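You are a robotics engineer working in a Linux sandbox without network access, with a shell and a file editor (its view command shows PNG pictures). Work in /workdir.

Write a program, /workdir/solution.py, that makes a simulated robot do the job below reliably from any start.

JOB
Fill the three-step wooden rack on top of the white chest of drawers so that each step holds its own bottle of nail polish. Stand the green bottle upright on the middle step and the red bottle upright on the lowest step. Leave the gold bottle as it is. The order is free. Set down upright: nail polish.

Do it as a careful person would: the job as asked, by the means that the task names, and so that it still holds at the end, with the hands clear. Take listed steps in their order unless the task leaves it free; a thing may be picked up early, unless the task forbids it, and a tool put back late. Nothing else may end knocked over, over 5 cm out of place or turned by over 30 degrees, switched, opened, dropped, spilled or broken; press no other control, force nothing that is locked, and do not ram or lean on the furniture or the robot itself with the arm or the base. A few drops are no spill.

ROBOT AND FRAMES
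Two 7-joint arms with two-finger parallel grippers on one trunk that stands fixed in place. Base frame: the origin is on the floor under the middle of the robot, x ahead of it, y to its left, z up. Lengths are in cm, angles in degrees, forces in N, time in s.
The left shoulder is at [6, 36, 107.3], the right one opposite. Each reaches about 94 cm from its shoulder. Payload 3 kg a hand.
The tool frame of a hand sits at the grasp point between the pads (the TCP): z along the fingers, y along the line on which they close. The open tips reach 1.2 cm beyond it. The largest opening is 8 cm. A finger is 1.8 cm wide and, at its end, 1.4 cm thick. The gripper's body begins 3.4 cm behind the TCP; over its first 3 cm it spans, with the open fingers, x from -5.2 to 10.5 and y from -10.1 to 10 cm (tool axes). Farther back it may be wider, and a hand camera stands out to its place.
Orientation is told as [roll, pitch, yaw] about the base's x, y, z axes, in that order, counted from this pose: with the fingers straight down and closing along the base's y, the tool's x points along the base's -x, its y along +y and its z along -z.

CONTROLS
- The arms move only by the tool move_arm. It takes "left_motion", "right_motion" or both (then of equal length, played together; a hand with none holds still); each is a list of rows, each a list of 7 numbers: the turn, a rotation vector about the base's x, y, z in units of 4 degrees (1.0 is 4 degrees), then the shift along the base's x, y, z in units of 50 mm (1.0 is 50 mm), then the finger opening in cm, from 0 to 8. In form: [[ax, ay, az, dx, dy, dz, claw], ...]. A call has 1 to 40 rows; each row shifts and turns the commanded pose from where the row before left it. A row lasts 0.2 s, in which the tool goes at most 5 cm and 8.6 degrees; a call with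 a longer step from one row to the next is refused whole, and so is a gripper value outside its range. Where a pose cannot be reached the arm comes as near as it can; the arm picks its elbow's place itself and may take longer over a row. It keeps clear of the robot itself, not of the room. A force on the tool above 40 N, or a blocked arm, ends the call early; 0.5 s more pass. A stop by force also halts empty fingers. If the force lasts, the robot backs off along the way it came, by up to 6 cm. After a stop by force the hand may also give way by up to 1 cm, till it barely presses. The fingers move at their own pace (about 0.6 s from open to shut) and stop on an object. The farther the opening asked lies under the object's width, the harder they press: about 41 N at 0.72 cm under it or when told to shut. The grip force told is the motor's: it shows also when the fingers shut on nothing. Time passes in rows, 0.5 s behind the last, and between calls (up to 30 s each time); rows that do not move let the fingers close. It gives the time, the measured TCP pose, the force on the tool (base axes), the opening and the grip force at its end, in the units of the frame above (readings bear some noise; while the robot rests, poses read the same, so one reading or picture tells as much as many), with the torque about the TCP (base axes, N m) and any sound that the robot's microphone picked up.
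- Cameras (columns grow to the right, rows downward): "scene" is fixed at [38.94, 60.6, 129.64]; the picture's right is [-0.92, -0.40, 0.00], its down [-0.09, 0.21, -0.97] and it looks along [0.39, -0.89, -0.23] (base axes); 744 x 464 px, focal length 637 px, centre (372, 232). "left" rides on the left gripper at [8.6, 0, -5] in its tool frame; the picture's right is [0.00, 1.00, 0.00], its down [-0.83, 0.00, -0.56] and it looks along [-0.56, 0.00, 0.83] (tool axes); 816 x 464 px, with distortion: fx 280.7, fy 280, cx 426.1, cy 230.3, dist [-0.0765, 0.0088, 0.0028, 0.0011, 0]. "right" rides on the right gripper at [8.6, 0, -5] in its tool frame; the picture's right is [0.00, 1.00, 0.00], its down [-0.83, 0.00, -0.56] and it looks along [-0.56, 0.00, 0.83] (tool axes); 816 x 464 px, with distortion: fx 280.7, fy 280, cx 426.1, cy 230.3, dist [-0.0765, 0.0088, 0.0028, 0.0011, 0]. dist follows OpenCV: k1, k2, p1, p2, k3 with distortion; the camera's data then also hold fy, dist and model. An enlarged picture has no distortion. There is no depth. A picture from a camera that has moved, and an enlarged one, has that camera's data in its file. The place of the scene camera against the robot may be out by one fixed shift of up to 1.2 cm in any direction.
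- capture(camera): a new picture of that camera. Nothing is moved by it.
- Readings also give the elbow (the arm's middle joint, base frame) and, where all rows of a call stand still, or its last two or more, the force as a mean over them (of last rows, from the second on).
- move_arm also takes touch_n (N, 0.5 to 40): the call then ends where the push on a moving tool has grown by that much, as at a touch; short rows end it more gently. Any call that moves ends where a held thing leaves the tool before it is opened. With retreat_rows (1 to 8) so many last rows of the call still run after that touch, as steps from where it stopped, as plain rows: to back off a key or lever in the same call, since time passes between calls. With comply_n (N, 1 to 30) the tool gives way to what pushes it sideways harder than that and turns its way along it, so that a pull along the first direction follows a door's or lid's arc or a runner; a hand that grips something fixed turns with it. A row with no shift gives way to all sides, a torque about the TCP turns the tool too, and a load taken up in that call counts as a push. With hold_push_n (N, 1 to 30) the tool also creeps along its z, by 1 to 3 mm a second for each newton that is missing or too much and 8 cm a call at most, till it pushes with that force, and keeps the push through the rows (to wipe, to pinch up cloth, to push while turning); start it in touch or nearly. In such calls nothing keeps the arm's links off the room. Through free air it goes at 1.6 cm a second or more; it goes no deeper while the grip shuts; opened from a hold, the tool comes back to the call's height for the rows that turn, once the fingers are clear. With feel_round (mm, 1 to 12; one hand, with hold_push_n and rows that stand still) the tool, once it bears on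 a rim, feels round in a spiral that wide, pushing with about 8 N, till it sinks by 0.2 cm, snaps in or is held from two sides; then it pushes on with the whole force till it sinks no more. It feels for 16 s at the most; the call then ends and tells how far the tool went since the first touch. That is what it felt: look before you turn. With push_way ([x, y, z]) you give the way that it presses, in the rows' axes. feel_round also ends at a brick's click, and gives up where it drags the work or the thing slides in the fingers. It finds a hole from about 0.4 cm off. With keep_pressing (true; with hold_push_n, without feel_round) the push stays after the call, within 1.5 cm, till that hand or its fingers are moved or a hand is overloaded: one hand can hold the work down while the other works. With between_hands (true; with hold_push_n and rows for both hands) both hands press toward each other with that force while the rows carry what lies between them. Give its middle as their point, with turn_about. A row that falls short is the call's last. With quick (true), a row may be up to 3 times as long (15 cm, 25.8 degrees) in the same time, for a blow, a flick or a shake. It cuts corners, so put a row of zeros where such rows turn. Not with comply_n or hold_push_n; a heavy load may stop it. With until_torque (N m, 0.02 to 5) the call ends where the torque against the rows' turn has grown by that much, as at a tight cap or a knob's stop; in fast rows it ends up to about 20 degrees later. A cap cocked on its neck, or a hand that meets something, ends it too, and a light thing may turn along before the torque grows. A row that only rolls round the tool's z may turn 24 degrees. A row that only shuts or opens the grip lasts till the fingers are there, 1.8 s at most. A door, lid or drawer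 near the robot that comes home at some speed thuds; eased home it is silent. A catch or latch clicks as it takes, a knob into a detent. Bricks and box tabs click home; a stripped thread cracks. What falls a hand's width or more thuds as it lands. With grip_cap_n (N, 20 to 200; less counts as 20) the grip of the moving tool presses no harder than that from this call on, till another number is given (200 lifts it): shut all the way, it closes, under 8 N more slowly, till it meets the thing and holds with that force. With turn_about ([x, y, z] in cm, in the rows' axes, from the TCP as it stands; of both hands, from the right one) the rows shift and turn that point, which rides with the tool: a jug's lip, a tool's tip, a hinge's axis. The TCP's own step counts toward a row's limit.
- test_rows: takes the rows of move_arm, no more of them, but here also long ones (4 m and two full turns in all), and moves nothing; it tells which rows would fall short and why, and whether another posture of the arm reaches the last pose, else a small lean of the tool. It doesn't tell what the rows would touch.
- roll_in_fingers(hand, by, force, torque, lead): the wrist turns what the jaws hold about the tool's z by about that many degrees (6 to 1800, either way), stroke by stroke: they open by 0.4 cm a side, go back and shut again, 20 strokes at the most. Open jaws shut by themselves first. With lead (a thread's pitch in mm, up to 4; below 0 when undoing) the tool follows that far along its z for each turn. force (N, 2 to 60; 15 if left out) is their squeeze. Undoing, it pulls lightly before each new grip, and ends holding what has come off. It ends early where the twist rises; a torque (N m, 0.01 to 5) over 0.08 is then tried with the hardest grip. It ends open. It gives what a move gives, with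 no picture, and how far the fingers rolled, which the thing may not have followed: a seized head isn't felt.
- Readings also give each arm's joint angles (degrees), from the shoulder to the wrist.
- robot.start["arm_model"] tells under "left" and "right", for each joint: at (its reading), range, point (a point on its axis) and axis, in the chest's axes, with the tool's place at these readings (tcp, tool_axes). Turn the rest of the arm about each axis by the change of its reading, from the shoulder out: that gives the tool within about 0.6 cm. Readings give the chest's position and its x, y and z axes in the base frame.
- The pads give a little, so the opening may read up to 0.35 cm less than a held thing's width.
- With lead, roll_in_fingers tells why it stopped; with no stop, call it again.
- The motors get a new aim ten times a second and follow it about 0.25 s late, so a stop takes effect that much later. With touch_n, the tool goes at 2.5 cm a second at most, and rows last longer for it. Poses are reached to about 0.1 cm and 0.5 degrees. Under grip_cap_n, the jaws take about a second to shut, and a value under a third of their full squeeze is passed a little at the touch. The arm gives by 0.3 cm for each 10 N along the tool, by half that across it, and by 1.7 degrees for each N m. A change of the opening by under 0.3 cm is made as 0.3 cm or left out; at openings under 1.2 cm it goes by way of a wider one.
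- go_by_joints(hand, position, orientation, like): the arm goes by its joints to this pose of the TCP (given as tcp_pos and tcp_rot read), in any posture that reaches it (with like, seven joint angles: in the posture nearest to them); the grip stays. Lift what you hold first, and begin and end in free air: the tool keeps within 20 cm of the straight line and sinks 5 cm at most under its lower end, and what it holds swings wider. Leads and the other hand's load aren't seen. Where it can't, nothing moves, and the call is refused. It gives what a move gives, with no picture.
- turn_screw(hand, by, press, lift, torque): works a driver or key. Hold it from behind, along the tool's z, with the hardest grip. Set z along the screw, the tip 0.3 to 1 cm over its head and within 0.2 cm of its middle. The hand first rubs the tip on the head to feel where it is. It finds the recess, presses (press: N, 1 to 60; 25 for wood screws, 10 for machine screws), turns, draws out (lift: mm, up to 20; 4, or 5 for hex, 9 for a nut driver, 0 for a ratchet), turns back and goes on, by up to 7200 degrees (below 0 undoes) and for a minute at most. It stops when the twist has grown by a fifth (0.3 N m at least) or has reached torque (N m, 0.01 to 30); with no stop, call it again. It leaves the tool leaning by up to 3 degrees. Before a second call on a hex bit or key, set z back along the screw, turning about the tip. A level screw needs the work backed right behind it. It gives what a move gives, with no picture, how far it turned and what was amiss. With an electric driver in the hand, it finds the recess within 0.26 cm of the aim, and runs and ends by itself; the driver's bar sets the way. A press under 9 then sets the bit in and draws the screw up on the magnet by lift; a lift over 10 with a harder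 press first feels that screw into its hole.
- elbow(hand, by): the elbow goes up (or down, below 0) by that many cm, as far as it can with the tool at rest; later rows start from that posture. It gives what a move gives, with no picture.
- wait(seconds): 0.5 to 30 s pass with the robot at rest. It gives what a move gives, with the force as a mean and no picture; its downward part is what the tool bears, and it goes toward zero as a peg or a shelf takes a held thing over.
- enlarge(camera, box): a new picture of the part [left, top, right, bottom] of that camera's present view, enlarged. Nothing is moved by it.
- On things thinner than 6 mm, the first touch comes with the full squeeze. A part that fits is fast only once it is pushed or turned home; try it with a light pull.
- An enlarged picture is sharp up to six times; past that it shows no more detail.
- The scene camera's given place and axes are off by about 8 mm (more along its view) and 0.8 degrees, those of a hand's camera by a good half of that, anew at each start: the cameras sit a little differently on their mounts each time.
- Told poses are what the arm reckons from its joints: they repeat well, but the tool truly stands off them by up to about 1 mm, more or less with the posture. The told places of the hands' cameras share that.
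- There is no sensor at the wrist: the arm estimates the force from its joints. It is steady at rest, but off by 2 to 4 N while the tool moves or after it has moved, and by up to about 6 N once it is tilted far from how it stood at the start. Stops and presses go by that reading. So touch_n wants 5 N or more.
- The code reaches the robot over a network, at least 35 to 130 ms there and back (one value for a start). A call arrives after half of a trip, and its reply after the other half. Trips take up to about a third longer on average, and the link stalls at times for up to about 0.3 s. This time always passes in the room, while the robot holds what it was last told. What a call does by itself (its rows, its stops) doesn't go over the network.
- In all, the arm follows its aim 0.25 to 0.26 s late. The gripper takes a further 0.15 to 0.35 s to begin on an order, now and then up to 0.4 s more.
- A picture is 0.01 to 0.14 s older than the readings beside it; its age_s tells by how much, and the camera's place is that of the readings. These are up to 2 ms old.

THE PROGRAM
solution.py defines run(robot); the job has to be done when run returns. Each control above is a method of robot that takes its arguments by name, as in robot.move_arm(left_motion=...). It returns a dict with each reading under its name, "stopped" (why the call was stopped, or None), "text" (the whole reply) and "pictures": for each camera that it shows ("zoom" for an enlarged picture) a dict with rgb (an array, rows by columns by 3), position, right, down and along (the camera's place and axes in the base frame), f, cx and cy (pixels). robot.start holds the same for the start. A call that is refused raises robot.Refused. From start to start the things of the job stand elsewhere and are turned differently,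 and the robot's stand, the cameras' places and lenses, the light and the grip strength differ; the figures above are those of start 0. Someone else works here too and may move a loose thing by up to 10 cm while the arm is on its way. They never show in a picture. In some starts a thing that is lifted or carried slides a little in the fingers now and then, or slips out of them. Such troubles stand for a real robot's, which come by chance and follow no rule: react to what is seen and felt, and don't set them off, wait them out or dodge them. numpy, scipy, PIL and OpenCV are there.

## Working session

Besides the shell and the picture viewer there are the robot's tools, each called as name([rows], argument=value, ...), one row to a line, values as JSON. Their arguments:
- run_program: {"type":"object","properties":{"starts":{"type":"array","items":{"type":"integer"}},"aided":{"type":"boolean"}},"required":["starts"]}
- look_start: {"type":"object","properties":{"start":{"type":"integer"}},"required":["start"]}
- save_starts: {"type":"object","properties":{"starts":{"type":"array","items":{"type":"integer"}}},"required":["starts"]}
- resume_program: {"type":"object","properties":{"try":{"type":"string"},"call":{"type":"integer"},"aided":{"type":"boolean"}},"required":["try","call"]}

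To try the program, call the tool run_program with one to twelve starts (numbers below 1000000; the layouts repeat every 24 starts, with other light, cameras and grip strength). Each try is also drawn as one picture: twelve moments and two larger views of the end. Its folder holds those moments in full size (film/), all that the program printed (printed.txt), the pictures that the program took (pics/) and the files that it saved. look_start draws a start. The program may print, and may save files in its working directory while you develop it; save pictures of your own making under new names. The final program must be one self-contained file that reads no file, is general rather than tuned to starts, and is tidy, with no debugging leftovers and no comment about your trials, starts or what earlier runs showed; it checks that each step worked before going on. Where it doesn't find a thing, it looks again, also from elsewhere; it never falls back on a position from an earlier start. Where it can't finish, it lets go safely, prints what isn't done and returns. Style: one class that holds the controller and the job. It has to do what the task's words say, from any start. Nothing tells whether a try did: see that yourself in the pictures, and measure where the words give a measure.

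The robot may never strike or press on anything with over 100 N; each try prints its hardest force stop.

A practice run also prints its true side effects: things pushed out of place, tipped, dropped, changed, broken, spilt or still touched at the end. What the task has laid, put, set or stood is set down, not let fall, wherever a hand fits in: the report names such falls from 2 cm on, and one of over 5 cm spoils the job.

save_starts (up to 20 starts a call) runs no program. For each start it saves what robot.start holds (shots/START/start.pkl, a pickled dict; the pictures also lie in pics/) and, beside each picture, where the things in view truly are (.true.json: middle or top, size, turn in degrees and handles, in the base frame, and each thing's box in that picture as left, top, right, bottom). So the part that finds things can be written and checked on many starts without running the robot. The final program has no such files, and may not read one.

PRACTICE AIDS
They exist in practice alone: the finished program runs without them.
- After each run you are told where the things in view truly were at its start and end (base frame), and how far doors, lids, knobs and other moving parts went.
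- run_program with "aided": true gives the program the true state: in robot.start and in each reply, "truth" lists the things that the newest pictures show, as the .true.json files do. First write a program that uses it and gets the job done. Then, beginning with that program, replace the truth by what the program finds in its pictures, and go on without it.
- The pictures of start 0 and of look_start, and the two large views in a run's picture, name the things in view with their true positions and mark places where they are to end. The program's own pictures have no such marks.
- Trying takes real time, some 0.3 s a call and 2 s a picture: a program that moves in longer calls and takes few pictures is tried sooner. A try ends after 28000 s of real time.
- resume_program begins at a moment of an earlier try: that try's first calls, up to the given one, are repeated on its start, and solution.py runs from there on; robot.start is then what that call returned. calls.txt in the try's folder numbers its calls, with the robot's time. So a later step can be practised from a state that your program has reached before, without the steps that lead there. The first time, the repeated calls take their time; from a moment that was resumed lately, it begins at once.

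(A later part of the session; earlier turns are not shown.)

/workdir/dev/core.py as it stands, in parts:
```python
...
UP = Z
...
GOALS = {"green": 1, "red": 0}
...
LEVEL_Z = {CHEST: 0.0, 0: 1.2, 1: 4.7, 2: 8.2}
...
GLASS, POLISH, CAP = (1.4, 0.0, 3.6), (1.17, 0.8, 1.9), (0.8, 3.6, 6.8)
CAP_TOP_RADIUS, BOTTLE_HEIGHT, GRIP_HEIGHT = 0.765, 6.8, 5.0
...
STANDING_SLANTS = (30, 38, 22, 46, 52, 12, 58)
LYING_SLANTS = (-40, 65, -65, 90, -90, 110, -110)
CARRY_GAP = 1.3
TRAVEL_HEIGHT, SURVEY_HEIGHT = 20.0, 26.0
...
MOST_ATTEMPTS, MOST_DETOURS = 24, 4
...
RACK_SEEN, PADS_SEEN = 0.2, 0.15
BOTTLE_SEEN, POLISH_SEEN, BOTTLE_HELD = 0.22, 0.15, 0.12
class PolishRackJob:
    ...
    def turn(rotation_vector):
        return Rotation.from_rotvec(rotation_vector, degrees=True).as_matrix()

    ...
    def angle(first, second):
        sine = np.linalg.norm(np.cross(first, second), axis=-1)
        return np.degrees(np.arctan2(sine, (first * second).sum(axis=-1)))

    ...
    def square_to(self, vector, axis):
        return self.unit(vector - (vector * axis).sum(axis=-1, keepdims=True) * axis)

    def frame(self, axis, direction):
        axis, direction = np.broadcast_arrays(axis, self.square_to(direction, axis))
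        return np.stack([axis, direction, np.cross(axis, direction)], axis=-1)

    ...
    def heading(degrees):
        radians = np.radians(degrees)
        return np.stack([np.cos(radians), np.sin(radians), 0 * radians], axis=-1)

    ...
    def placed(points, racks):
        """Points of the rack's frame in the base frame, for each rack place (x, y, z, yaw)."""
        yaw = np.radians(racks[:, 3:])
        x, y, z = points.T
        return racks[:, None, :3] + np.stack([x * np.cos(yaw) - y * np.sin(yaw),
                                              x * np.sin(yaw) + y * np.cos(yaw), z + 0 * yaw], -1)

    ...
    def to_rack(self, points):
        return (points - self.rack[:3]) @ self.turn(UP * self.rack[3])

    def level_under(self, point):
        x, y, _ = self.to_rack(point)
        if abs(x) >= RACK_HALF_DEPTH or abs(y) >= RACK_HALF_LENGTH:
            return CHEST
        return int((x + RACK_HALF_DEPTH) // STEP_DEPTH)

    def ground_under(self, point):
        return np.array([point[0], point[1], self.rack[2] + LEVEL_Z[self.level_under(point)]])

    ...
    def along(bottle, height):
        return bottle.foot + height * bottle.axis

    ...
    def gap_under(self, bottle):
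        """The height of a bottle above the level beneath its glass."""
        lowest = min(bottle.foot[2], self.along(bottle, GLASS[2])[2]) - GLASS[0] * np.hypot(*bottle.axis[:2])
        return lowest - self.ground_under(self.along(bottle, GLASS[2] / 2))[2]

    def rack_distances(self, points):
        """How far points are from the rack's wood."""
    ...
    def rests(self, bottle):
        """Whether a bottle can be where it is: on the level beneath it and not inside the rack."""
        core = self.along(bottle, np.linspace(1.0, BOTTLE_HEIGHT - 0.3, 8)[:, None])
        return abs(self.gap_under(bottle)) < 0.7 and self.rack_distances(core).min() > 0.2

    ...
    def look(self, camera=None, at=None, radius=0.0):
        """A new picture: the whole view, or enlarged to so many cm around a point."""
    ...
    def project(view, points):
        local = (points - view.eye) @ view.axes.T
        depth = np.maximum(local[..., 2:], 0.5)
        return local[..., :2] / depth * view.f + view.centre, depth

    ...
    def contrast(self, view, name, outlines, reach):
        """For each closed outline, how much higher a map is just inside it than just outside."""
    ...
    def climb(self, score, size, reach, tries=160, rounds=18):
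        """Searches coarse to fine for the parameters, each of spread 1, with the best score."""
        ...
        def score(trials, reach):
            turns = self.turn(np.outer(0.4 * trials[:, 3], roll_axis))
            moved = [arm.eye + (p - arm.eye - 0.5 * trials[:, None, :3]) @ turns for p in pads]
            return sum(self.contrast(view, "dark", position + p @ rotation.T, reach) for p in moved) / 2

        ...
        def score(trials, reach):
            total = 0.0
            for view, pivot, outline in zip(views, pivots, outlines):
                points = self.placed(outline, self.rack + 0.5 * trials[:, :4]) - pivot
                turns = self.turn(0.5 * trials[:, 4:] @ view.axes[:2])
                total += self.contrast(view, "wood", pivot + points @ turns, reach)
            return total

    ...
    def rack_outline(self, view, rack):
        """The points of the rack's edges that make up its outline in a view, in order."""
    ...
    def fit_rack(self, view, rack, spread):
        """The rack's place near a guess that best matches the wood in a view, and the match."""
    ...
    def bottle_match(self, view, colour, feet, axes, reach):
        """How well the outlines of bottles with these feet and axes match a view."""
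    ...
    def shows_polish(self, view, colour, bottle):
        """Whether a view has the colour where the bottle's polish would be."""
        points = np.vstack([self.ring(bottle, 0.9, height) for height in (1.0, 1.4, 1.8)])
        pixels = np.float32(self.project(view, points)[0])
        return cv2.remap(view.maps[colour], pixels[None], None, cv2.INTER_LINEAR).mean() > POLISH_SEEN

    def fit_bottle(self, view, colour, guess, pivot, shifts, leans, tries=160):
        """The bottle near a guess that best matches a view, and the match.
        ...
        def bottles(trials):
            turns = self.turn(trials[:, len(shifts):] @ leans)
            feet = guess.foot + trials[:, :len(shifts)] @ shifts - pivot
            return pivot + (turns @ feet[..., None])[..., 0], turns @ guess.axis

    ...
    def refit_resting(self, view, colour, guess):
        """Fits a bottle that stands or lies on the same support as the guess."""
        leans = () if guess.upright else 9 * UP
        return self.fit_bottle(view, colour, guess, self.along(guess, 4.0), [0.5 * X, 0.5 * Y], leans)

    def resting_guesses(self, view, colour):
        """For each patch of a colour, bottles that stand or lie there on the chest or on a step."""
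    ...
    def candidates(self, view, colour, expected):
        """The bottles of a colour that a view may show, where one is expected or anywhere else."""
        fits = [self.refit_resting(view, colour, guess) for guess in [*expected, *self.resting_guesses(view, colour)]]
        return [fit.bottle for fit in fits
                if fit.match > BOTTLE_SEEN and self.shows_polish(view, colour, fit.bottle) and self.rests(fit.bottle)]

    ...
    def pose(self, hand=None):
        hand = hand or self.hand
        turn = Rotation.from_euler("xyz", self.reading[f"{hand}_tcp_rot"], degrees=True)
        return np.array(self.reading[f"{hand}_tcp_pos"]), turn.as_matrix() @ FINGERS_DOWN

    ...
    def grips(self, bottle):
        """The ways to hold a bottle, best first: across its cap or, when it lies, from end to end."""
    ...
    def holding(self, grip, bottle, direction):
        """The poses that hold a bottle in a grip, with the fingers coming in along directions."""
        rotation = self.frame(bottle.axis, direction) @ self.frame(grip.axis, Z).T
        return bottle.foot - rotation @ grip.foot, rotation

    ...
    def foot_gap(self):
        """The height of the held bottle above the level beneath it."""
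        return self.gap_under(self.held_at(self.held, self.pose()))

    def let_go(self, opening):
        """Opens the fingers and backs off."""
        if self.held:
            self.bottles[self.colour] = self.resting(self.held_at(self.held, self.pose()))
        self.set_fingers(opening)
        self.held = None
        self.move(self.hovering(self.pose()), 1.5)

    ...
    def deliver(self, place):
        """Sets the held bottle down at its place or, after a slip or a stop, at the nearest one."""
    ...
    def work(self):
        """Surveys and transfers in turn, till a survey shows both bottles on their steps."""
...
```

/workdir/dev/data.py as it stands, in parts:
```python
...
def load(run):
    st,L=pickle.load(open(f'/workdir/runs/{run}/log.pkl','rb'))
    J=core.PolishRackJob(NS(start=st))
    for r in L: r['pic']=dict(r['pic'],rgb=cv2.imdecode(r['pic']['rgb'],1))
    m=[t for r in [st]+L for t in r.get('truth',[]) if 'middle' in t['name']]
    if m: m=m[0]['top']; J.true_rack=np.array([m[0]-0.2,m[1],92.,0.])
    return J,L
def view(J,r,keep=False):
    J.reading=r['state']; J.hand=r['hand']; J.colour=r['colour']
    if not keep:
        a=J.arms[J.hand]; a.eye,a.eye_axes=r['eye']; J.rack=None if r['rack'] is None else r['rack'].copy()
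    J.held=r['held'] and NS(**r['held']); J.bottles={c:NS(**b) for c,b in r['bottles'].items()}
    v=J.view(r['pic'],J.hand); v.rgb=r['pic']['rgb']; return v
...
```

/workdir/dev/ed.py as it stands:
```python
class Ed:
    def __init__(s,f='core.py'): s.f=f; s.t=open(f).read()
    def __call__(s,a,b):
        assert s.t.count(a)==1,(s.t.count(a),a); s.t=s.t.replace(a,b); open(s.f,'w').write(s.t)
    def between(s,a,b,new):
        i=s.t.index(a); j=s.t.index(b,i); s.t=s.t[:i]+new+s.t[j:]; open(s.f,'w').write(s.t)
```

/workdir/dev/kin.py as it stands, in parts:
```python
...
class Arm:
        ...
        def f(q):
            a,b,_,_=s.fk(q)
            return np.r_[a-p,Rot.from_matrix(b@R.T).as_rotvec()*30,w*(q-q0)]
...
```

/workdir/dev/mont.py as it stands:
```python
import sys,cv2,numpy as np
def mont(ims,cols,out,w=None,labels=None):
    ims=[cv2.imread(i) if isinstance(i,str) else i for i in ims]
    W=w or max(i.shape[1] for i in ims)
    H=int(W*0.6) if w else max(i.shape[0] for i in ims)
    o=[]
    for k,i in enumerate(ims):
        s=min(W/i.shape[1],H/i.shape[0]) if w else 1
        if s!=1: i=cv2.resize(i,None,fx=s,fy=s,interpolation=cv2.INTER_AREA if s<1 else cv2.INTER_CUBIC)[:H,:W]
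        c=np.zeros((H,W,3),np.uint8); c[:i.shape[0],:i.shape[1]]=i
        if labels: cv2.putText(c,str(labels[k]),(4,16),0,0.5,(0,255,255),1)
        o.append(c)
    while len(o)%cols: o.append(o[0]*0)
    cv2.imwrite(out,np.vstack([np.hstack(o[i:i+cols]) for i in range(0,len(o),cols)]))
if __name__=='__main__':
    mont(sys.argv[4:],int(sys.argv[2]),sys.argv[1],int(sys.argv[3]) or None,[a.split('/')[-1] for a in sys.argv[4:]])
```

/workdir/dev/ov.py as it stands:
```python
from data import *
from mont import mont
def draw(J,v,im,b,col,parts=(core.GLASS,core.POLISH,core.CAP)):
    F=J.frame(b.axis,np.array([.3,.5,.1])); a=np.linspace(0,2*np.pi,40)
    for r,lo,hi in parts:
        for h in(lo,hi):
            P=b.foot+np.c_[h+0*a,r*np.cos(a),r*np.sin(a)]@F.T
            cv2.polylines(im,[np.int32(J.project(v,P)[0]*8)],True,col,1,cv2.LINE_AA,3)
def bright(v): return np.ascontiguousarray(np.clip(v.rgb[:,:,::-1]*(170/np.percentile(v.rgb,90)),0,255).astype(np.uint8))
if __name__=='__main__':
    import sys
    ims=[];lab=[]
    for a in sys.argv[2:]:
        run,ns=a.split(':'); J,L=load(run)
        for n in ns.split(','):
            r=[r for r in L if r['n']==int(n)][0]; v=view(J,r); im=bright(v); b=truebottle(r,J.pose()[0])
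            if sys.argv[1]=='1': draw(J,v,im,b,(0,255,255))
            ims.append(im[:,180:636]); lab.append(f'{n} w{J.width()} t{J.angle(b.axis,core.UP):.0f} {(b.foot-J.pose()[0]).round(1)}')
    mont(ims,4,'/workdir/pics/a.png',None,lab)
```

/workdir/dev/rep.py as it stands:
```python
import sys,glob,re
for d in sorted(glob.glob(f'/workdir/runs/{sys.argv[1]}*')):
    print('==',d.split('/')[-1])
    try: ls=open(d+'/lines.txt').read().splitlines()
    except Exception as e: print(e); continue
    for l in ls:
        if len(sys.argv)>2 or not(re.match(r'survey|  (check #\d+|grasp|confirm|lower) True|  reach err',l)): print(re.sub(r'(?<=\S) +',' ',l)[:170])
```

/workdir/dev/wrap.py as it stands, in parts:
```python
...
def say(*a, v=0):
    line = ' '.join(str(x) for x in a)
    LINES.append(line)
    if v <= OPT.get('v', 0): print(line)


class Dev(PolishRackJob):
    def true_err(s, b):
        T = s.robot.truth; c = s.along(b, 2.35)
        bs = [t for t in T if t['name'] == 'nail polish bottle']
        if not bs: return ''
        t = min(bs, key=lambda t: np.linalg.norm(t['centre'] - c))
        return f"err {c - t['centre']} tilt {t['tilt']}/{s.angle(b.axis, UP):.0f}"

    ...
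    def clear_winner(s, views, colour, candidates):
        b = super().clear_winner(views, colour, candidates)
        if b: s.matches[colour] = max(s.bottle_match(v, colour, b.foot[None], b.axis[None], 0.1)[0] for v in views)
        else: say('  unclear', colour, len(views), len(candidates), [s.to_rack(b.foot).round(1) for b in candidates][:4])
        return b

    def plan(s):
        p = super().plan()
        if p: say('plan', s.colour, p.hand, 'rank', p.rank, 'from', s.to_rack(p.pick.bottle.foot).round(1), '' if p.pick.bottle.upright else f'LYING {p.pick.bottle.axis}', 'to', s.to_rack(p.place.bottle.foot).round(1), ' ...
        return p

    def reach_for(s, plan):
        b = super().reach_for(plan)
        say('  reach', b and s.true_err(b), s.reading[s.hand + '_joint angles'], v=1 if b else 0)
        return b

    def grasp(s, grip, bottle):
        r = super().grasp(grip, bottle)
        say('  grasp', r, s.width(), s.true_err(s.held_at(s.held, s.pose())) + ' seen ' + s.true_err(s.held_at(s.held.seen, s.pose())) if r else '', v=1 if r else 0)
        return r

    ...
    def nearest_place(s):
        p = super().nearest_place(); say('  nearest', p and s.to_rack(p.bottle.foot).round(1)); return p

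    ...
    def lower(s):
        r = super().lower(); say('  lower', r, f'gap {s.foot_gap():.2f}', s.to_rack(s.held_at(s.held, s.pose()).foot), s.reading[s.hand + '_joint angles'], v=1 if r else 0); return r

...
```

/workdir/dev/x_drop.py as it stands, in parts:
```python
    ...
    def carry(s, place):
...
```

run_program(starts=[1,2,5,8], aided=true)

```text
start 1: the program ran to its end; ended at 208 s after 143 calls; force stops 0; side effects: none; picture: runs/010_start1/film.png
truly, at the start (base frame, cm): nail polish bottle middle [67.0, -25.0, 94.3], turned -90.0 degrees; polish rack middle step top [87.2, -15.0, 96.7], turned -90.0 degrees; nail polish bottle middle [67.0, -5.0, 94.3], turned -90.0 degrees; polish rack front step top [82.2, -15.0, 93.2], turned -90.0 degrees; polish brush cap middle [67.0, -25.0, 95.8], turned -90.0 degrees; polish brush cap middle [67.0, -5.0, 95.8], turned -90.0 degrees
truly, at the end (base frame, cm): nail polish bottle middle [87.4, -17.9, 99.0], turned -100.0 degrees; polish rack middle step top [87.2, -15.0, 96.7], turned -90.0 degrees; nail polish bottle middle [79.8, -12.0, 96.1], turned -105.0 degrees; polish rack front step top [82.2, -15.0, 93.2], turned -90.0 degrees; polish brush cap middle [79.8, -12.0, 97.6], turned -105.0 degrees; polish brush cap middle [87.4, -17.9, 100.5], turned -100.0 degrees; polish brush cap middle [92.2, -5.0, 104.0], turned -90.0 degrees; polish rack middle [87.0, -15.0, 96.4], turned -90.0 degrees; nail polish bottle middle [92.2, -5.0, 102.5], turned -90.0 degrees; top craft chest drawer middle [74.1, -15.0, 79.7], slid to 0.0 (shut 0.0, open 34.3)
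truly, parts that move: top craft chest drawer slides from 0 (shut) to 343 (open) mm: 0 at the start, 0 to 0 on the way, 0 at the end; second craft chest drawer slides from 0 (shut) to 343 (open) mm: 0 at the start, 0 to 0 on the way, 0 at the end; mixer cup slides from 0 (shut) to 3 (open) mm: -0 at the start, -0 to -0 on the way, -0 at the end
The green bottle stands on the middle step.
The red bottle stands on the lowest step.

start 2: the program ran to its end; ended at 178 s after 126 calls; force stops 0; side effects: none; picture: runs/010_start2/film.png
truly, at the start (base frame, cm): nail polish bottle middle [65.4, -20.0, 94.3], turned -90.0 degrees; polish rack middle step top [85.6, -10.0, 96.7], turned -90.0 degrees; nail polish bottle middle [65.4, 0.0, 94.3], turned -90.0 degrees; polish rack front step top [80.6, -10.0, 93.2], turned -90.0 degrees; polish brush cap middle [65.4, 0.0, 95.8], turned -90.0 degrees; polish brush cap middle [65.4, -20.0, 95.8], turned -90.0 degrees; remover bottle cap middle [75.0, 29.0, 88.8], turned -102.0 degrees; polish brush cap middle [90.6, 0.0, 104.0], turned -90.0 degrees; nail polish bottle middle [90.6, 0.0, 102.5], turned -90.0 degrees; remover bottle middle [75.0, 29.0, 82.6], turned -102.0 degrees
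truly, at the end (base frame, cm): nail polish bottle middle [84.4, -12.7, 99.4], turned -86.0 degrees; polish rack middle step top [85.6, -10.0, 96.7], turned -90.0 degrees; nail polish bottle middle [80.7, -3.9, 95.5], turned 105.0 degrees; polish rack front step top [80.6, -10.0, 93.2], turned -90.0 degrees; polish brush cap middle [84.9, -12.7, 100.7], turned -86.0 degrees; polish brush cap middle [80.7, -3.9, 97.0], turned 105.0 degrees; polish brush cap middle [90.6, 0.0, 104.0], turned -90.0 degrees; polish rack middle [85.4, -10.0, 96.4], turned -90.0 degrees; nail polish bottle middle [90.6, 0.0, 102.5], turned -90.0 degrees; top craft chest drawer middle [74.1, -10.0, 79.7], slid to 0.0 (shut 0.0, open 34.3)
truly, parts that move: top craft chest drawer slides from 0 (shut) to 343 (open) mm: 0 at the start, 0 to 0 on the way, 0 at the end; second craft chest drawer slides from 0 (shut) to 343 (open) mm: 0 at the start, 0 to 0 on the way, 0 at the end
The green bottle stands on the middle step.
The red bottle stands on the lowest step.

start 5: the program ran to its end; ended at 1147 s after 784 calls; force stops 0; side effects: rack green tipped; rack green was dropped, not set down; picture: runs/010_start5/film.png
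truly, at the start (base frame, cm): nail polish bottle middle [64.6, -15.0, 94.3], turned -90.0 degrees; polish rack middle step top [84.8, -5.0, 96.7], turned -90.0 degrees; nail polish bottle middle [64.6, 5.0, 94.3], turned -90.0 degrees; polish rack front step top [79.8, -5.0, 93.2], turned -90.0 degrees; polish brush cap middle [64.6, 5.0, 95.8], turned -90.0 degrees; polish brush cap middle [64.6, -15.0, 95.8], turned -90.0 degrees; remover bottle cap middle [75.0, 34.0, 88.8], turned -102.0 degrees
truly, at the end (base frame, cm): nail polish bottle middle [78.9, -5.1, 94.6], turned -144.0 degrees; polish rack middle step top [84.8, -5.0, 96.7], turned -90.0 degrees; nail polish bottle middle [74.5, 4.2, 94.3], turned 105.0 degrees; polish rack front step top [79.8, -5.0, 93.2], turned -90.0 degrees; polish brush cap middle [78.1, -3.9, 94.6], turned -144.0 degrees; polish brush cap middle [74.5, 4.2, 95.8], turned 105.0 degrees; polish rack middle [84.6, -5.0, 96.4], turned -90.0 degrees; polish brush cap middle [89.8, 5.0, 104.0], turned -90.0 degrees; nail polish bottle middle [89.8, 5.0, 102.5], turned -90.0 degrees; top craft chest drawer middle [74.1, -5.0, 79.7], slid to 0.0 (shut 0.0, open 34.3)
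truly, parts that move: top craft chest drawer slides from 0 (shut) to 343 (open) mm: 0 at the start, 0 to 0 on the way, 0 at the end; second craft chest drawer slides from 0 (shut) to 343 (open) mm: 0 at the start, 0 to 0 on the way, 0 at the end; mixer cup slides from 0 (shut) to 3 (open) mm: -0 at the start, -0 to -0 on the way, -0 at the end
The green bottle is NOT seen standing on the middle step.
The red bottle is NOT seen standing on the lowest step.

start 8: the program ran to its end; ended at 122 s after 94 calls; force stops 0; side effects: none; picture: runs/010_start8/film.png
truly, at the start (base frame, cm): nail polish bottle middle [75.2, -15.0, 94.3], turned -90.0 degrees; polish rack middle step top [95.4, -5.0, 96.7], turned -90.0 degrees; nail polish bottle middle [75.2, 5.0, 94.3], turned -90.0 degrees; polish rack front step top [90.4, -5.0, 93.2], turned -90.0 degrees; polish brush cap middle [75.2, -15.0, 95.8], turned -90.0 degrees; polish brush cap middle [75.2, 5.0, 95.8], turned -90.0 degrees; remover bottle cap middle [75.0, 34.0, 88.8], turned -102.0 degrees
truly, at the end (base frame, cm): nail polish bottle middle [95.6, -15.9, 99.0], turned 15.0 degrees; polish rack middle step top [95.4, -5.0, 96.7], turned -90.0 degrees; nail polish bottle middle [89.2, -5.9, 95.9], turned -102.0 degrees; polish rack front step top [90.4, -5.0, 93.2], turned -90.0 degrees; polish brush cap middle [89.7, -5.9, 97.2], turned -102.0 degrees; polish brush cap middle [95.6, -15.9, 100.5], turned 16.0 degrees; polish brush cap middle [100.4, 5.0, 104.0], turned -90.0 degrees; nail polish bottle middle [100.4, 5.0, 102.5], turned -90.0 degrees; polish rack middle [95.2, -5.0, 96.4], turned -90.0 degrees; top craft chest drawer middle [74.1, -5.0, 79.7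], slid to 0.0 (shut 0.0, open 34.3)
truly, parts that move: top craft chest drawer slides from 0 (shut) to 343 (open) mm: 0 at the start, 0 to 0 on the way, 0 at the end; second craft chest drawer slides from 0 (shut) to 343 (open) mm: 0 at the start, 0 to 0 on the way, 0 at the end; mixer cup slides from 0 (shut) to 3 (open) mm: -0 at the start, -0 to -0 on the way, -0 at the end
The green bottle stands on the middle step.
The red bottle stands on the lowest step.
```

```bash
cd /workdir/dev; python3 rep.py 010
```

```text
== 010_start1
cal right True [ 0.05 0.06 -0.01 -0.3 ]
plan green right rank 0 from [-20.1 -10.2 0. ] to [ 0.2 -2. 4.7] cost 2.3
DROP green [-3.12 -1.96 6.04]
  LOST at #29 [-3.1 -2. 6. ]
plan red right rank 0 from [-20.2 9.9 0. ] to [-4.8 3. 1.2] cost 2.6
DROP red [-7.3 2.92 2.54]
  check #61 False w 1.64 [-7.7 2.9 1.6] d [-0.35 -0.03 -0.89] err [-0.43 -0.01 -0.25] tilt 0/1
  nearest None
plan green right rank 1 from [-3.5 -5.1 2.6] LYING [-0.75 -0.66 0. ] to [-12.2 -10. 0. ] cost 12.8
  check #93 False w 1.56 [-11.6 -6.9 5.3] d [-0.13 -0.26 1.63] err [-0.09 -0.18 1.67] tilt 41/42
  nearest [-11.6 -6.9 0. ]
plan green right rank 0 from [-11.5 -7.8 0. ] to [ 0.2 -3. 4.7] cost 2.0
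calls 143 time 206 cpu 58 elbow 37
== 010_start2
cal right True [ 0.1 0.28 0.06 -0.25]
plan green right rank 0 from [-20. -10.2 0. ] to [ 0.2 -3. 4.7] cost 2.4
DROP green [-2.25 -2.94 6.01]
  LOST at #29 [-2.2 -3. 6. ]
plan red right rank 0 from [-20.2 9.8 0. ] to [-4.8 6. 1.2] cost 3.0
DROP red [-8.31 6. 2.54]
  LOST at #53 [-8.3 6. 2.5]
plan red right rank 0 from [-12.6 6.7 1.4] LYING [-1. 0.01 0. ] to [-12.2 6. 0. ] cost 7.8
  check #87 False w 1.51 [-11.9 6.2 2.4] d [ 0.2 0.1 -0.09] err [-0.01 -0.03 -0.55] tilt 2/0
  nearest [-11.9 6.2 0. ]
plan red right rank 0 from [-11.9 6.4 0. ] to [-4.8 6. 1.2] cost 2.5
calls 126 time 175 cpu 48 elbow 37
== 010_start5
cal right True [ 0.12 0.09 -0.03 0.06]
plan green right rank 0 from [-20.1 -10.1 0. ] to [ 0.2 -3. 4.7] cost 2.5
DROP green [-3.05 -3.08 5.97]
  LOST at #29 [-3. -3.1 6. ]
plan red right rank 0 from [-20.2 9.9 0. ] to [-4.8 9. 1.2] cost 4.2
DROP red [-8.02 9.08 2.55]
  LOST at #59 [-8. 9.1 2.5]
plan red right rank 0 from [-11.8 9.6 1.4] LYING [-1. 0.01 0. ] to [-12.2 10. 0. ] cost 7.0
plan red right rank 0 from [-12.4 10.3 0. ] to [-4.8 9. 1.2] cost 4.3
  confirm False [ 0.22 0.2 -0.03 -0. ]
  nearest [-10.2 9. 0. ]
plan red right rank 0 from [-10.2 9.3 0. ] to [-4.8 9. 1.2] cost 4.1
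  confirm False [ 0.18 0.16 -0.03 0.01]
  nearest [-10.2 9.1 0. ]
plan red right rank 0 from [-10.2 9.2 0. ] to [-4.8 9. 1.2] cost 4.1
  confirm False [ 0.2 0.24 -0.03 0.04]
  nearest [-10.2 9. 0. ]
plan red right rank 0 from [-10.2 9.4 0. ] to [-4.8 9. 1.2] cost 4.1
  confirm False [ 0.17 0.17 -0.03 -0.03]
  nearest [-10.2 9. 0. ]
plan red right rank 0 from [-10.2 9.1 0. ] to [-4.8 9. 1.2] cost 4.1
  confirm False [ 0.18 0.22 -0.03 0.02]
  nearest [-10.2 9. 0. ]
plan red right rank 0 from [-10.2 9.3 0. ] to [-4.8 9. 1.2] cost 4.1
  confirm False [ 0.2 0.18 -0.03 0.04]
  nearest [-10.2 8.9 0. ]
plan red right rank 0 from [-10.2 9.2 0. ] to [-4.8 9. 1.2] cost 4.1
  confirm False [ 0.14 0.22 -0.03 -0.05]
  nearest [-10.3 9. 0. ]
plan red right rank 0 from [-10.3 9.4 0. ] to [-4.8 9. 1.2] cost 4.2
  confirm False [ 0.2 0.18 -0.03 -0.12]
  nearest [-10.2 9. 0. ]
plan red right rank 0 from [-10.2 9.2 0. ] to [-4.8 9. 1.2] cost 4.1
  confirm False [ 0.18 0.22 -0.03 -0.05]
  nearest [-10.3 9. 0. ]
plan red right rank 0 from [-10.2 9.2 0. ] to [-4.8 9. 1.2] cost 4.1
  confirm False [ 0.22 0.2 -0.03 -0.03]
  nearest [-10.3 9. 0. ]
plan red right rank 0 from [-10.2 9.3 0. ] to [-4.8 9. 1.2] cost 4.1
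  confirm False [ 0.19 0.2 -0.03 0.01]
  nearest [-10.2 9. 0. ]
plan red right rank 0 from [-10.2 9.2 0. ] to [-4.8 9. 1.2] cost 4.1
  confirm False [ 0.18 0.18 -0.03 0.01]
  nearest [-10.2 9. 0. ]
plan red right rank 0 from [-10.2 9.2 0. ] to [-4.8 9. 1.2] cost 4.1
  confirm False [ 0.17 0.19 -0.03 -0.03]
  nearest [-10.2 9. 0. ]
plan red right rank 0 from [-10.1 9.2 0. ] to [-4.8 9. 1.2] cost 4.1
  confirm False [ 0.18 0.19 -0.03 0.03]
  nearest [-10.2 9. 0. ]
plan red right rank 0 from [-10.1 9.3 0. ] to [-4.8 9. 1.2] cost 4.1
  confirm False [ 0.15 0.18 -0.03 -0.03]
  nearest [-10.2 9.1 0. ]
plan red right rank 0 from [-10.3 9.3 0. ] to [-4.8 9. 1.2] cost 4.1
  confirm False [ 0.14 0.2 -0.03 -0.01]
  nearest [-10.2 9. 0. ]
plan red right rank 0 from [-10.3 9.1 0. ] to [-4.8 9. 1.2] cost 4.1
  confirm False [ 0.18 0.18 -0.03 -0.02]
  nearest [-10.2 9. 0. ]
plan red right rank 0 from [-10.1 9.2 0. ] to [-4.8 9. 1.2] cost 4.1
  confirm False [ 0.18 0.22 -0.03 -0.04]
  nearest [-10.2 9.1 0. ]
plan red right rank 0 from [-10.2 9.4 0. ] to [-4.8 9. 1.2] cost 4.1
  confirm False [ 0.19 0.2 -0.03 -0.01]
  nearest [-10.2 8.9 0. ]
plan red right rank 0 from [-10.2 9.1 0. ] to [-4.8 9. 1.2] cost 4.1
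  confirm False [ 0.18 0.22 -0.03 -0.04]
  nearest [-10.2 9. 0. ]
plan red right rank 0 from [-10.2 9.2 0. ] to [-4.8 9. 1.2] cost 4.1
  confirm False [ 0.15 0.2 -0.03 -0.04]
  nearest [-10.2 8.9 0. ]
calls 784 time 1144 cpu 462 elbow 37
== 010_start8
cal right True [ 0.12 0.06 -0.04 -0.14]
plan green right rank 4 from [-20.1 -10.1 0. ] to [ 0.2 -11. 4.7] cost 9.9
STOP move_arm stopped in row 1 (right hand): the held thing left the tool; the comma
  MOVE failed #23 [-5.04 -0.05 -0.1 ] stopped in row 1 (right hand): the held thing left the tool; the commanded pose is now the measured one [21.3, 41.2, -13.9, 89.4, -4
DROP green [ -2.99 -10.96 5.99]
  LOST at #28 [ -3. -10.9 6. ]
plan green right rank 4 from [-12.3 -10.6 0. ] to [ 0.2 -11. 4.7] cost 9.0
plan red right rank 3 from [-20.2 9.9 0. ] to [-4.8 -1. 1.2] cost 4.4
DROP red [-7.38 -1. 2.47]
  LOST at #83 [-7.4 -1. 2.5]
  unclear red 2 4 [array([-6.6, -1. , 1.2]), array([-6.6, -0.1, 2.6]), array([-6.6, -1. , 1.2]), array([-6.6, -0. , 2.6])]
calls 94 time 119 cpu 26 elbow 36
```

```bash
cd /workdir/dev; python3 rep.py 010_start2 all | grep survey | tail -1;  python3 - <<'E'
from data import *
from ov import *
ims=[]
J,L=load('010_start5')
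r=[r for r in L if r['tag']=='confirm_rack'][3]; v=view(J,r); im=bright(v)
o=J.rack_outline(v,J.rack); P=J.placed(o,J.rack[None]); px=J.project(v,P[0])[0]
for p in px: cv2.circle(im,tuple(int(a) for a in p),2,(0,255,255),-1)
print(J.contrast(v,'wood',P,0.2),len(o),((px>0)&(px<[816,464])).all(1).sum()); ims.append(im)
for run in('010_start5','010_start2','010_start1'):
    J,L=load(run); r=[r for r in L if r['tag']=='survey'][-2]; ims.append(bright(view(J,r)))
mont(ims,2,'/workdir/pics/a.png',None,['']*4)
for run in sorted(glob.glob('/workdir/runs/00[89]*')):
    J,L=load(run.split('/')[-1]); out=[]
    for r in L:
        if r['tag']=='confirm_rack':
            v=view(J,r); o=J.rack_outline(v,J.rack); px=J.project(v,J.placed(o,J.rack[None])[0])[0]
            out.append((round(J.fit_rack(v,J.rack,(.3,.3,0,.5))[1],2),round(((px>0)&(px<[816,464])).all(1).mean(),2)))
    print(run[-10:],np.array(out).tolist())
E
```

```text
survey #126 t175 right True [ 0.12 0.37 0.06 -0.29] green [-1.3 -2.9 4.7] m0.39 err [-0.24 0.23 -0.29] tilt 23/0; red [-4.7 5.9 1.2] m0.41 err [0.11 0.21 0.11] tilt 0/0;
[0.15] 225 67
08_start10 [[0.36, 0.55], [0.28, 0.42]]
08_start11 [[0.35, 0.52], [0.28, 0.42]]
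008_start3 [[0.27, 0.43], [0.29, 0.43]]
008_start8 [[0.51, 0.8], [0.4, 0.66]]
009_start1 [[0.32, 0.48], [0.26, 0.41]]
009_start2 [[0.29, 0.43], [0.23, 0.35]]
009_start4 [[0.27, 0.41], [0.22, 0.33]]
009_start5 [[0.28, 0.42], [0.23, 0.34]]
009_start7 [[0.25, 0.39], [0.21, 0.33]]
009_start9 [[0.22, 0.4], [0.22, 0.33]]
```

View /workdir/pics/a.png

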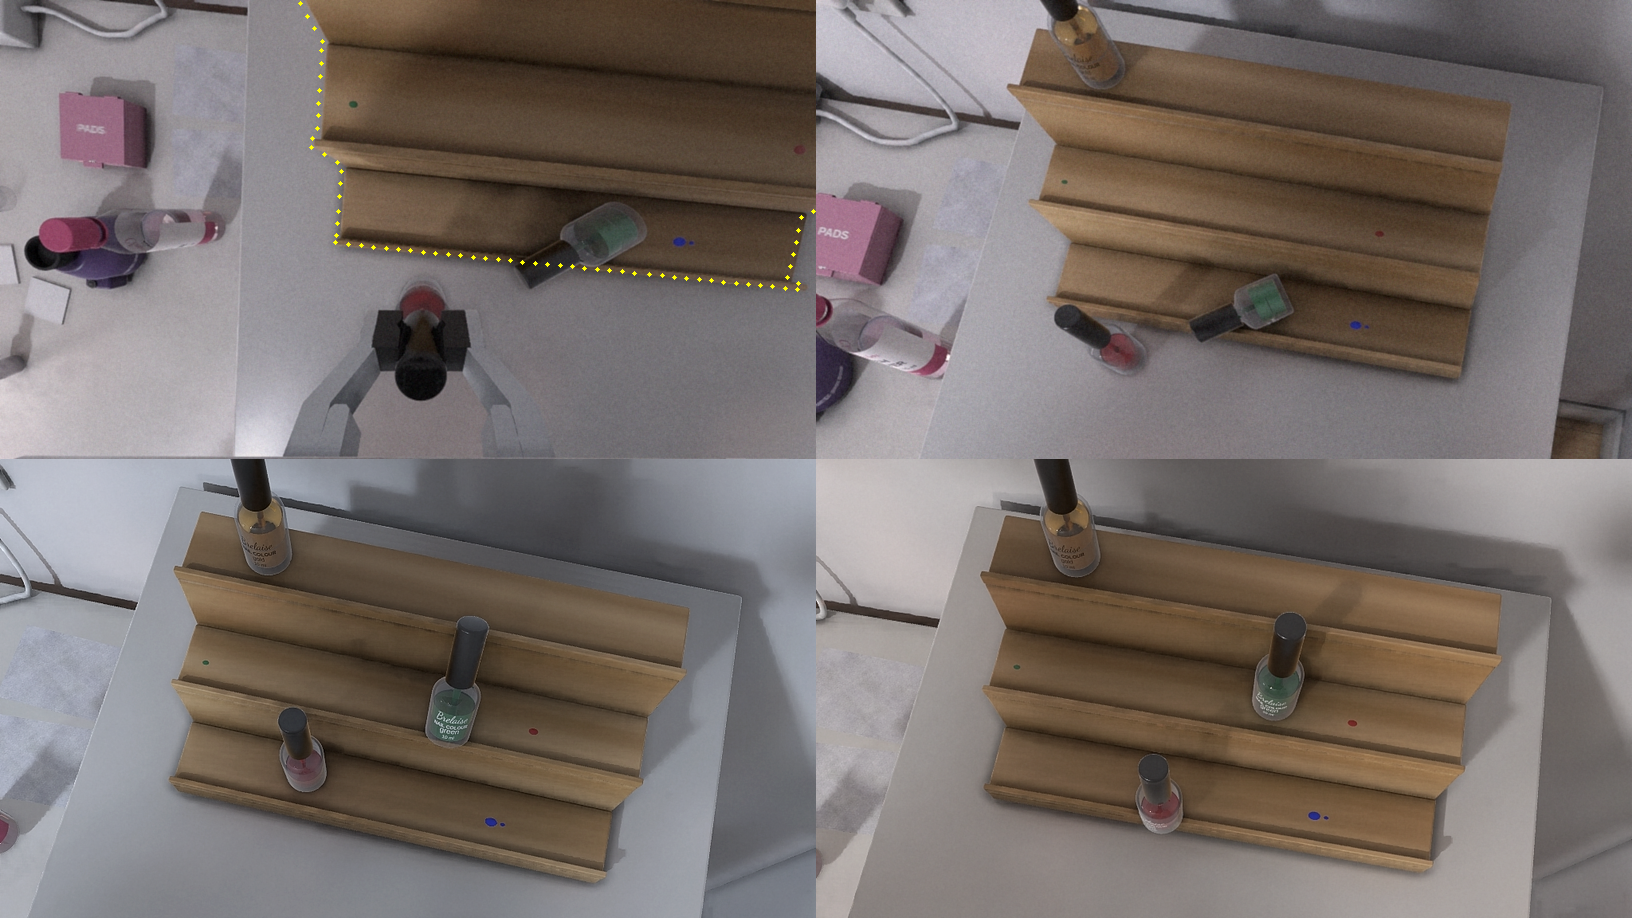

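```bash
cd /workdir/dev; python3 - <<'E'
from ed import Ed
e=Ed()
e("LYING_SLANTS = (-40, 65, -65, 90, -90, 110, -110)\n",'''LYING_SLANTS = (-40, 65, -65, 90, -90, 110, -110)
# Where a lying bottle is held: the height on its axis, how far beyond the TCP, and its radius there.
LYING_HOLDS = ((5.0, 0.45, CAP[0]), (5.8, 0.75, CAP[0]), (2.0, 0.45, GLASS[0]))
''')
e("upright=axis[2] > 0.95)","upright=axis[2] > 0.8)")
e('''        rack, match = self.fit_rack(self.look(), self.rack, (0.3, 0.3, 0.0, 0.5))
        unmoved = match > RACK_SEEN and np.abs(self.to_rack(rack[:3])).max() < 1.2
''','''        view = self.look()
        rack, match = self.fit_rack(view, self.rack, (0.3, 0.3, 0.0, 0.5))
        share = self.in_view(view, self.placed(self.rack_outline(view, rack), rack[None])[0]).mean()
        unmoved = match > RACK_CONFIRMED * share and np.abs(self.to_rack(rack[:3])).max() < 1.2
''')
e("RACK_SEEN, PADS_SEEN = 0.2, 0.15","RACK_SEEN, RACK_CONFIRMED, PADS_SEEN = 0.2, 0.3, 0.15")
e('''    @staticmethod
    def ray(view''','''    def in_view(self, view, points):
        pixels = self.project(view, points)[0]
        return np.all((pixels > 0) & (pixels < view.maps["dark"].shape[::-1]), axis=-1)

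    @staticmethod
    def ray(view''')
e('''    def ring(self, bottle, radius, height):
        """Points on a circle round a bottle's axis."""
        across = self.frame(bottle.axis, np.eye(3)[np.argmin(np.abs(bottle.axis))])[:, [1, 2, 0]]
        return self.along(bottle, height) + radius * self.heading(np.arange(0, 360, 30)) @ across.T
''','''    def across(self, bottle):
        """Two directions square to a bottle's axis and to each other."""
        return self.frame(bottle.axis, np.eye(3)[np.argmin(np.abs(bottle.axis))]).T[1:]

    def ring(self, bottle, radius, height):
        """Points on a circle round a bottle's axis."""
        return self.along(bottle, height) + radius * self.heading(np.arange(0, 360, 30))[:, :2] @ self.across(bottle)
''')
e('''    # ------------------------------------------------------------------ pictures
''','''    def stands_free(self, bottle):
        """Whether a bottle stands straight on the chest or on a step, clear of the lips."""
        return (self.angle(bottle.axis, UP) < 8 and abs(self.gap_under(bottle)) < 0.4
                and self.rack_distances(self.ring(bottle, GLASS[0] - 0.2, 0.4)).min() > 0.05)

    def resting(self, bottle):
        """A bottle as it would stand or lie flat on the level beneath its glass."""
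        height = self.ground_under(self.along(bottle, GLASS[2] / 2))[2]
        ground = np.append(bottle.foot[:2], height)
        if bottle.upright:
            return self.bottle(ground)
        return self.bottle(ground + GLASS[0] * UP, self.square_to(bottle.axis, UP))

    # ------------------------------------------------------------------ pictures
''')
e.between('''    def resting(self, bottle):
        """A bottle as it would stand or lie on the level beneath it."""''',"    def nearest_place","")
e('''    def fit_bottle(self, view, colour,''','''    def fit_bottle(self, views, colour,''')
e("The bottle near a guess that best matches a view, and the match.","The bottle near a guess that best matches some views, and the sum of the matches.")
e('''            return self.bottle_match(view, colour, *bottles(trials), reach)

        feet, axes = bottles(self.climb(score, len(shifts) + len(leans), 0.35, tries)[None])
        return SimpleNamespace(bottle=self.bottle(feet[0], axes[0]),
                               match=self.bottle_match(view, colour, feet, axes, 0.1)[0])
''','''            return sum(self.bottle_match(view, colour, *bottles(trials), reach) for view in views)

        best = self.climb(score, len(shifts) + len(leans), 0.35, tries)[None]
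        feet, axes = bottles(best)
        return SimpleNamespace(bottle=self.bottle(feet[0], axes[0]), match=score(best, 0.1)[0])
''')
e('''    def refit_resting(self, view, colour, guess):''','''    def refit_resting(self, views, colour, guess):''')
e('''return self.fit_bottle(view, colour, guess, self.along(guess, 4.0)''','''return self.fit_bottle(views, colour, guess, self.along(guess, 4.0)''')
e('''self.fit_bottle(view, self.colour, guess, position, 0.2''','''self.fit_bottle([view], self.colour, guess, position, 0.2''')
e('''self.fit_bottle(view, self.colour, guess, position, np.array''','''self.fit_bottle([view], self.colour, guess, position, np.array''')
e('''self.refit_resting(self.look(at=middle, radius=6),''','''self.refit_resting([self.look(at=middle, radius=6)],''')
e.between("    def candidates(self","    def see_between_fingers",'''    def candidates(self, view, colour, expected):
        """The fits of a colour's bottle that a view allows, where it is expected or anywhere else."""
        guesses = [*expected, *self.resting_guesses(view, colour)]
        fits = [self.refit_resting([view], colour, guess) for guess in guesses]
        return [fit for fit in fits
                if fit.match > BOTTLE_SEEN and self.shows_polish(view, colour, fit.bottle) and self.rests(fit.bottle)]

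    def plain_bottle(self, candidates):
        """The best candidate, if it stands free and no different one matches nearly as well."""
        best = max(candidates, key=lambda fit: fit.match, default=None)
        rivals = [fit for fit in candidates if fit.match > 0.85 * best.match and self.miss(fit.bottle, best.bottle) > 1.5]
        return best.bottle if best and self.stands_free(best.bottle) and not rivals else None

    def triangulated_bottle(self, views, colour, candidates):
        """The bottle, standing, lying or leaning, on which views from several places agree."""
        starts, fits = [], []
        for candidate in sorted(candidates, key=lambda fit: -fit.match):
            if all(self.miss(candidate.bottle, start) > 1.5 for start in starts):
                starts.append(candidate.bottle)
        for start in starts[:4]:
            middle = self.along(start, BOTTLE_HEIGHT / 2)
            showing = [view for view in views if self.in_view(view, middle)]
            fit = self.fit_bottle(showing, colour, start, middle, 0.8 * np.eye(3), 20 * self.across(start), 300)
            flat = self.refit_resting(showing, colour, self.resting(fit.bottle))
            fits.append(flat if flat.match > 0.9 * fit.match else fit)
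        best = max(fits, key=lambda fit: fit.match, default=None)
        return best.bottle if best and best.match > 2 * BOTTLE_SEEN else None

''')
e('''    def across(self, bottle):''','''    def miss(self, first, second):
        """How far apart the caps of two bottles are."""
        return np.linalg.norm(self.along(first, GRIP_HEIGHT) - self.along(second, GRIP_HEIGHT))

    def across(self, bottle):''')
e('''        miss = np.linalg.norm(self.along(fit.bottle, GRIP_HEIGHT) - self.along(bottle, GRIP_HEIGHT))
        return fit.match > BOTTLE_HELD and miss < 1.0''','''        return fit.match > BOTTLE_HELD and self.miss(fit.bottle, bottle) < 1.0''')
e('''        slide = np.linalg.norm(self.along(fit.bottle, GRIP_HEIGHT) - self.along(before, GRIP_HEIGHT))
        unchanged = slide < 0.4 and''','''        unchanged = self.miss(fit.bottle, before) < 0.4 and''')
e.between('''            winners = {colour''',"    def reach_for",'''            if count >= 3:
                found = {colour: self.triangulated_bottle(views, colour, candidates[colour]) for colour in GOALS}
            else:
                found = {colour: self.plain_bottle(candidates[colour]) for colour in GOALS}
            self.bottles = {colour: bottle for colour, bottle in found.items() if bottle}
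            if len(self.bottles) == len(GOALS) and (count >= 3 or not thorough):
                break

    def is_placed(self, colour):
        """Whether a bottle stands free on its step, and has not just fallen there."""
        bottle = self.bottles.get(colour)
        return (bottle is not None and colour not in self.fallen and self.stands_free(bottle)
                and self.level_under(bottle.foot) == GOALS[colour])

''')
e("        self.setbacks = Counter()\n","        self.setbacks = Counter()\n        self.fallen = set()\n")
e.between("    def grips(self, bottle):","    def holding(",'''    def grips(self, bottle):
        """The ways to hold a bottle, best first: by its cap or, when it lies, by its glass or its ends."""
        holds = [(GRIP_HEIGHT, 0.0, CAP[0])] if bottle.upright else LYING_HOLDS
        for (height, depth, radius), slant in product(holds, STANDING_SLANTS if bottle.upright else LYING_SLANTS):
            axis = self.turn(-slant * Y) @ -Z
            if height > CAP[1] or abs(slant) > 60:
                yield SimpleNamespace(foot=depth * self.square_to(Z, axis) - height * axis, axis=axis,
                                      width=2 * radius, opening=2 * radius + (2.0 if bottle.upright else 1.4))
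        for axis in () if bottle.upright else (Y, -Y):
            yield SimpleNamespace(foot=0.45 * Z - BOTTLE_HEIGHT / 2 * axis, axis=axis, width=BOTTLE_HEIGHT, opening=8.0)

''')
e("        corners = [(x, y, max(LEVEL_Z[first], z - CARRY_GAP))]","        corners = [(x, y, max(LEVEL_Z[first], z))]")
e('''        return self.foot_gap() < 1.8
''','''        return self.width() > 0.8 and self.foot_gap() < 1.8
''')
e('''        """Lowers the bottle till it touches; tells whether that is about where it should."""''','''        """Lowers the bottle till it touches; tells whether it does so, still held, about where it should."""''')
e.between("    def deliver(self, place):","    def work(self):",'''    def deliver(self, place):
        """Brings the held bottle to its place or, after a slip, to the nearest; tells if it is set down."""
        for _ in range(MOST_DETOURS):
            if self.carry(place) and self.lower():
                return True
            if self.width() < 0.8:
                return False
            place = self.nearest_place()
            if place is None:
                break
        return self.lower()

    def transfer(self, plan):
        """Takes a bottle to its place and backs off; tells whether it was taken and set down."""
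        bottle, set_down = self.reach_for(plan), False
        if bottle and self.grasp(plan.grip, bottle):
            self.fallen.add(self.colour)
            set_down = self.deliver(plan.place)
        elif bottle:
            self.setbacks[plan.hand, plan.rank] += 1
        if set_down:
            self.fallen.remove(self.colour)
        if self.pose()[0][2] < self.rack[2] + TRAVEL_HEIGHT - 2:
            self.let_go(plan.grip.opening)
        return set_down

''')
w=Ed('wrap.py')
w.between("    def clear_winner(","    def plan(s):",'''    def candidates(s, view, colour, expected):
        c = super().candidates(view, colour, expected)
        if c: s.matches[colour] = max(f.match for f in c)
        return c

    def triangulated_bottle(s, views, colour, candidates):
        b = super().triangulated_bottle(views, colour, candidates)
        tr = [t for r in s.robot.log[-len(views):] for t in r['truth']]; s.robot.truth = tr
        say('  tri', colour, len(views), len(candidates), b and f"{s.to_rack(b.foot).round(1)} {b.axis} {s.true_err(b)}")
        return b

''')
w("s.job = None; s.n = 0","s.job = None; s.n = 0")
w('''        say('  check', f'#{s.robot.n}\'''','''        say('  check', f'#{s.robot.n}\'''') if False else None
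E
cat t_plan.py
```

```text
import pickle,numpy as np,time,sys
from types import SimpleNamespace as NS
import core
from kin import Arm
np.set_printoptions(precision=1,suppress=True,linewidth=200)
st=pickle.load(open('../shots/0/start.pkl','rb'))
J=core.PolishRackJob(NS(start=st)); J.hand='right'
A={h:Arm(st,h) for h in core.HANDS}
def show(p):
    if p is None: return 'NONE'
    o=f'{p.hand} grip {p.rank} cost {p.cost:.1f} to {J.to_rack(p.place.bottle.foot)} {"" if p.place.bottle.upright else "LAY"}'
    for s in (p.pick,p.place):
        po=J.posture(p.hand,s.pose); a=J.arms[p.hand]
        az=J.angle_about(core.UP,core.X,(po.wrist-a.shoulder)*[1,1,0])
        if '-q' in sys.argv:
            q,e=A[p.hand].ik(*s.pose,np.array([a.sense*az,15,0,105,0,45,po.twist])); o+=f'\n      q {q} e {e:.2f} wristerr {A[p.hand].fk(q)[2][4]-po.wrist}'
        o+=f' | head {np.degrees(np.arctan2(s.direction[1],s.direction[0])):.0f} tw {po.twist:.0f} bend {po.bend:.0f} str {po.strain:.1f} room {J.room(p.hand,s.pose,p.grip.opening):.2f}'
    return o
if __name__=='__main__':
  for x,y in ((84.4,-15),(84.4,-2),(90,-2),(90,-15),(95.4,-12),(95.2,-5),(96,-2),(96,1)):
    J.rack=np.array([x,y,92,0.]); J.firm_x=-20; J.hand='right'
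    J.bottles={'green':J.bottle(J.from_rack((-20,-10,0))),'red':J.bottle(J.from_rack((-20,10,0)))}
    for c in core.GOALS:
        J.colour=c; t=time.time(); p=J.plan(); print(x,y,c,show(p),f'{time.time()-t:.1f}s')
        if p: J.bottles[c]=p.place.bottle; J.hand=p.hand
```

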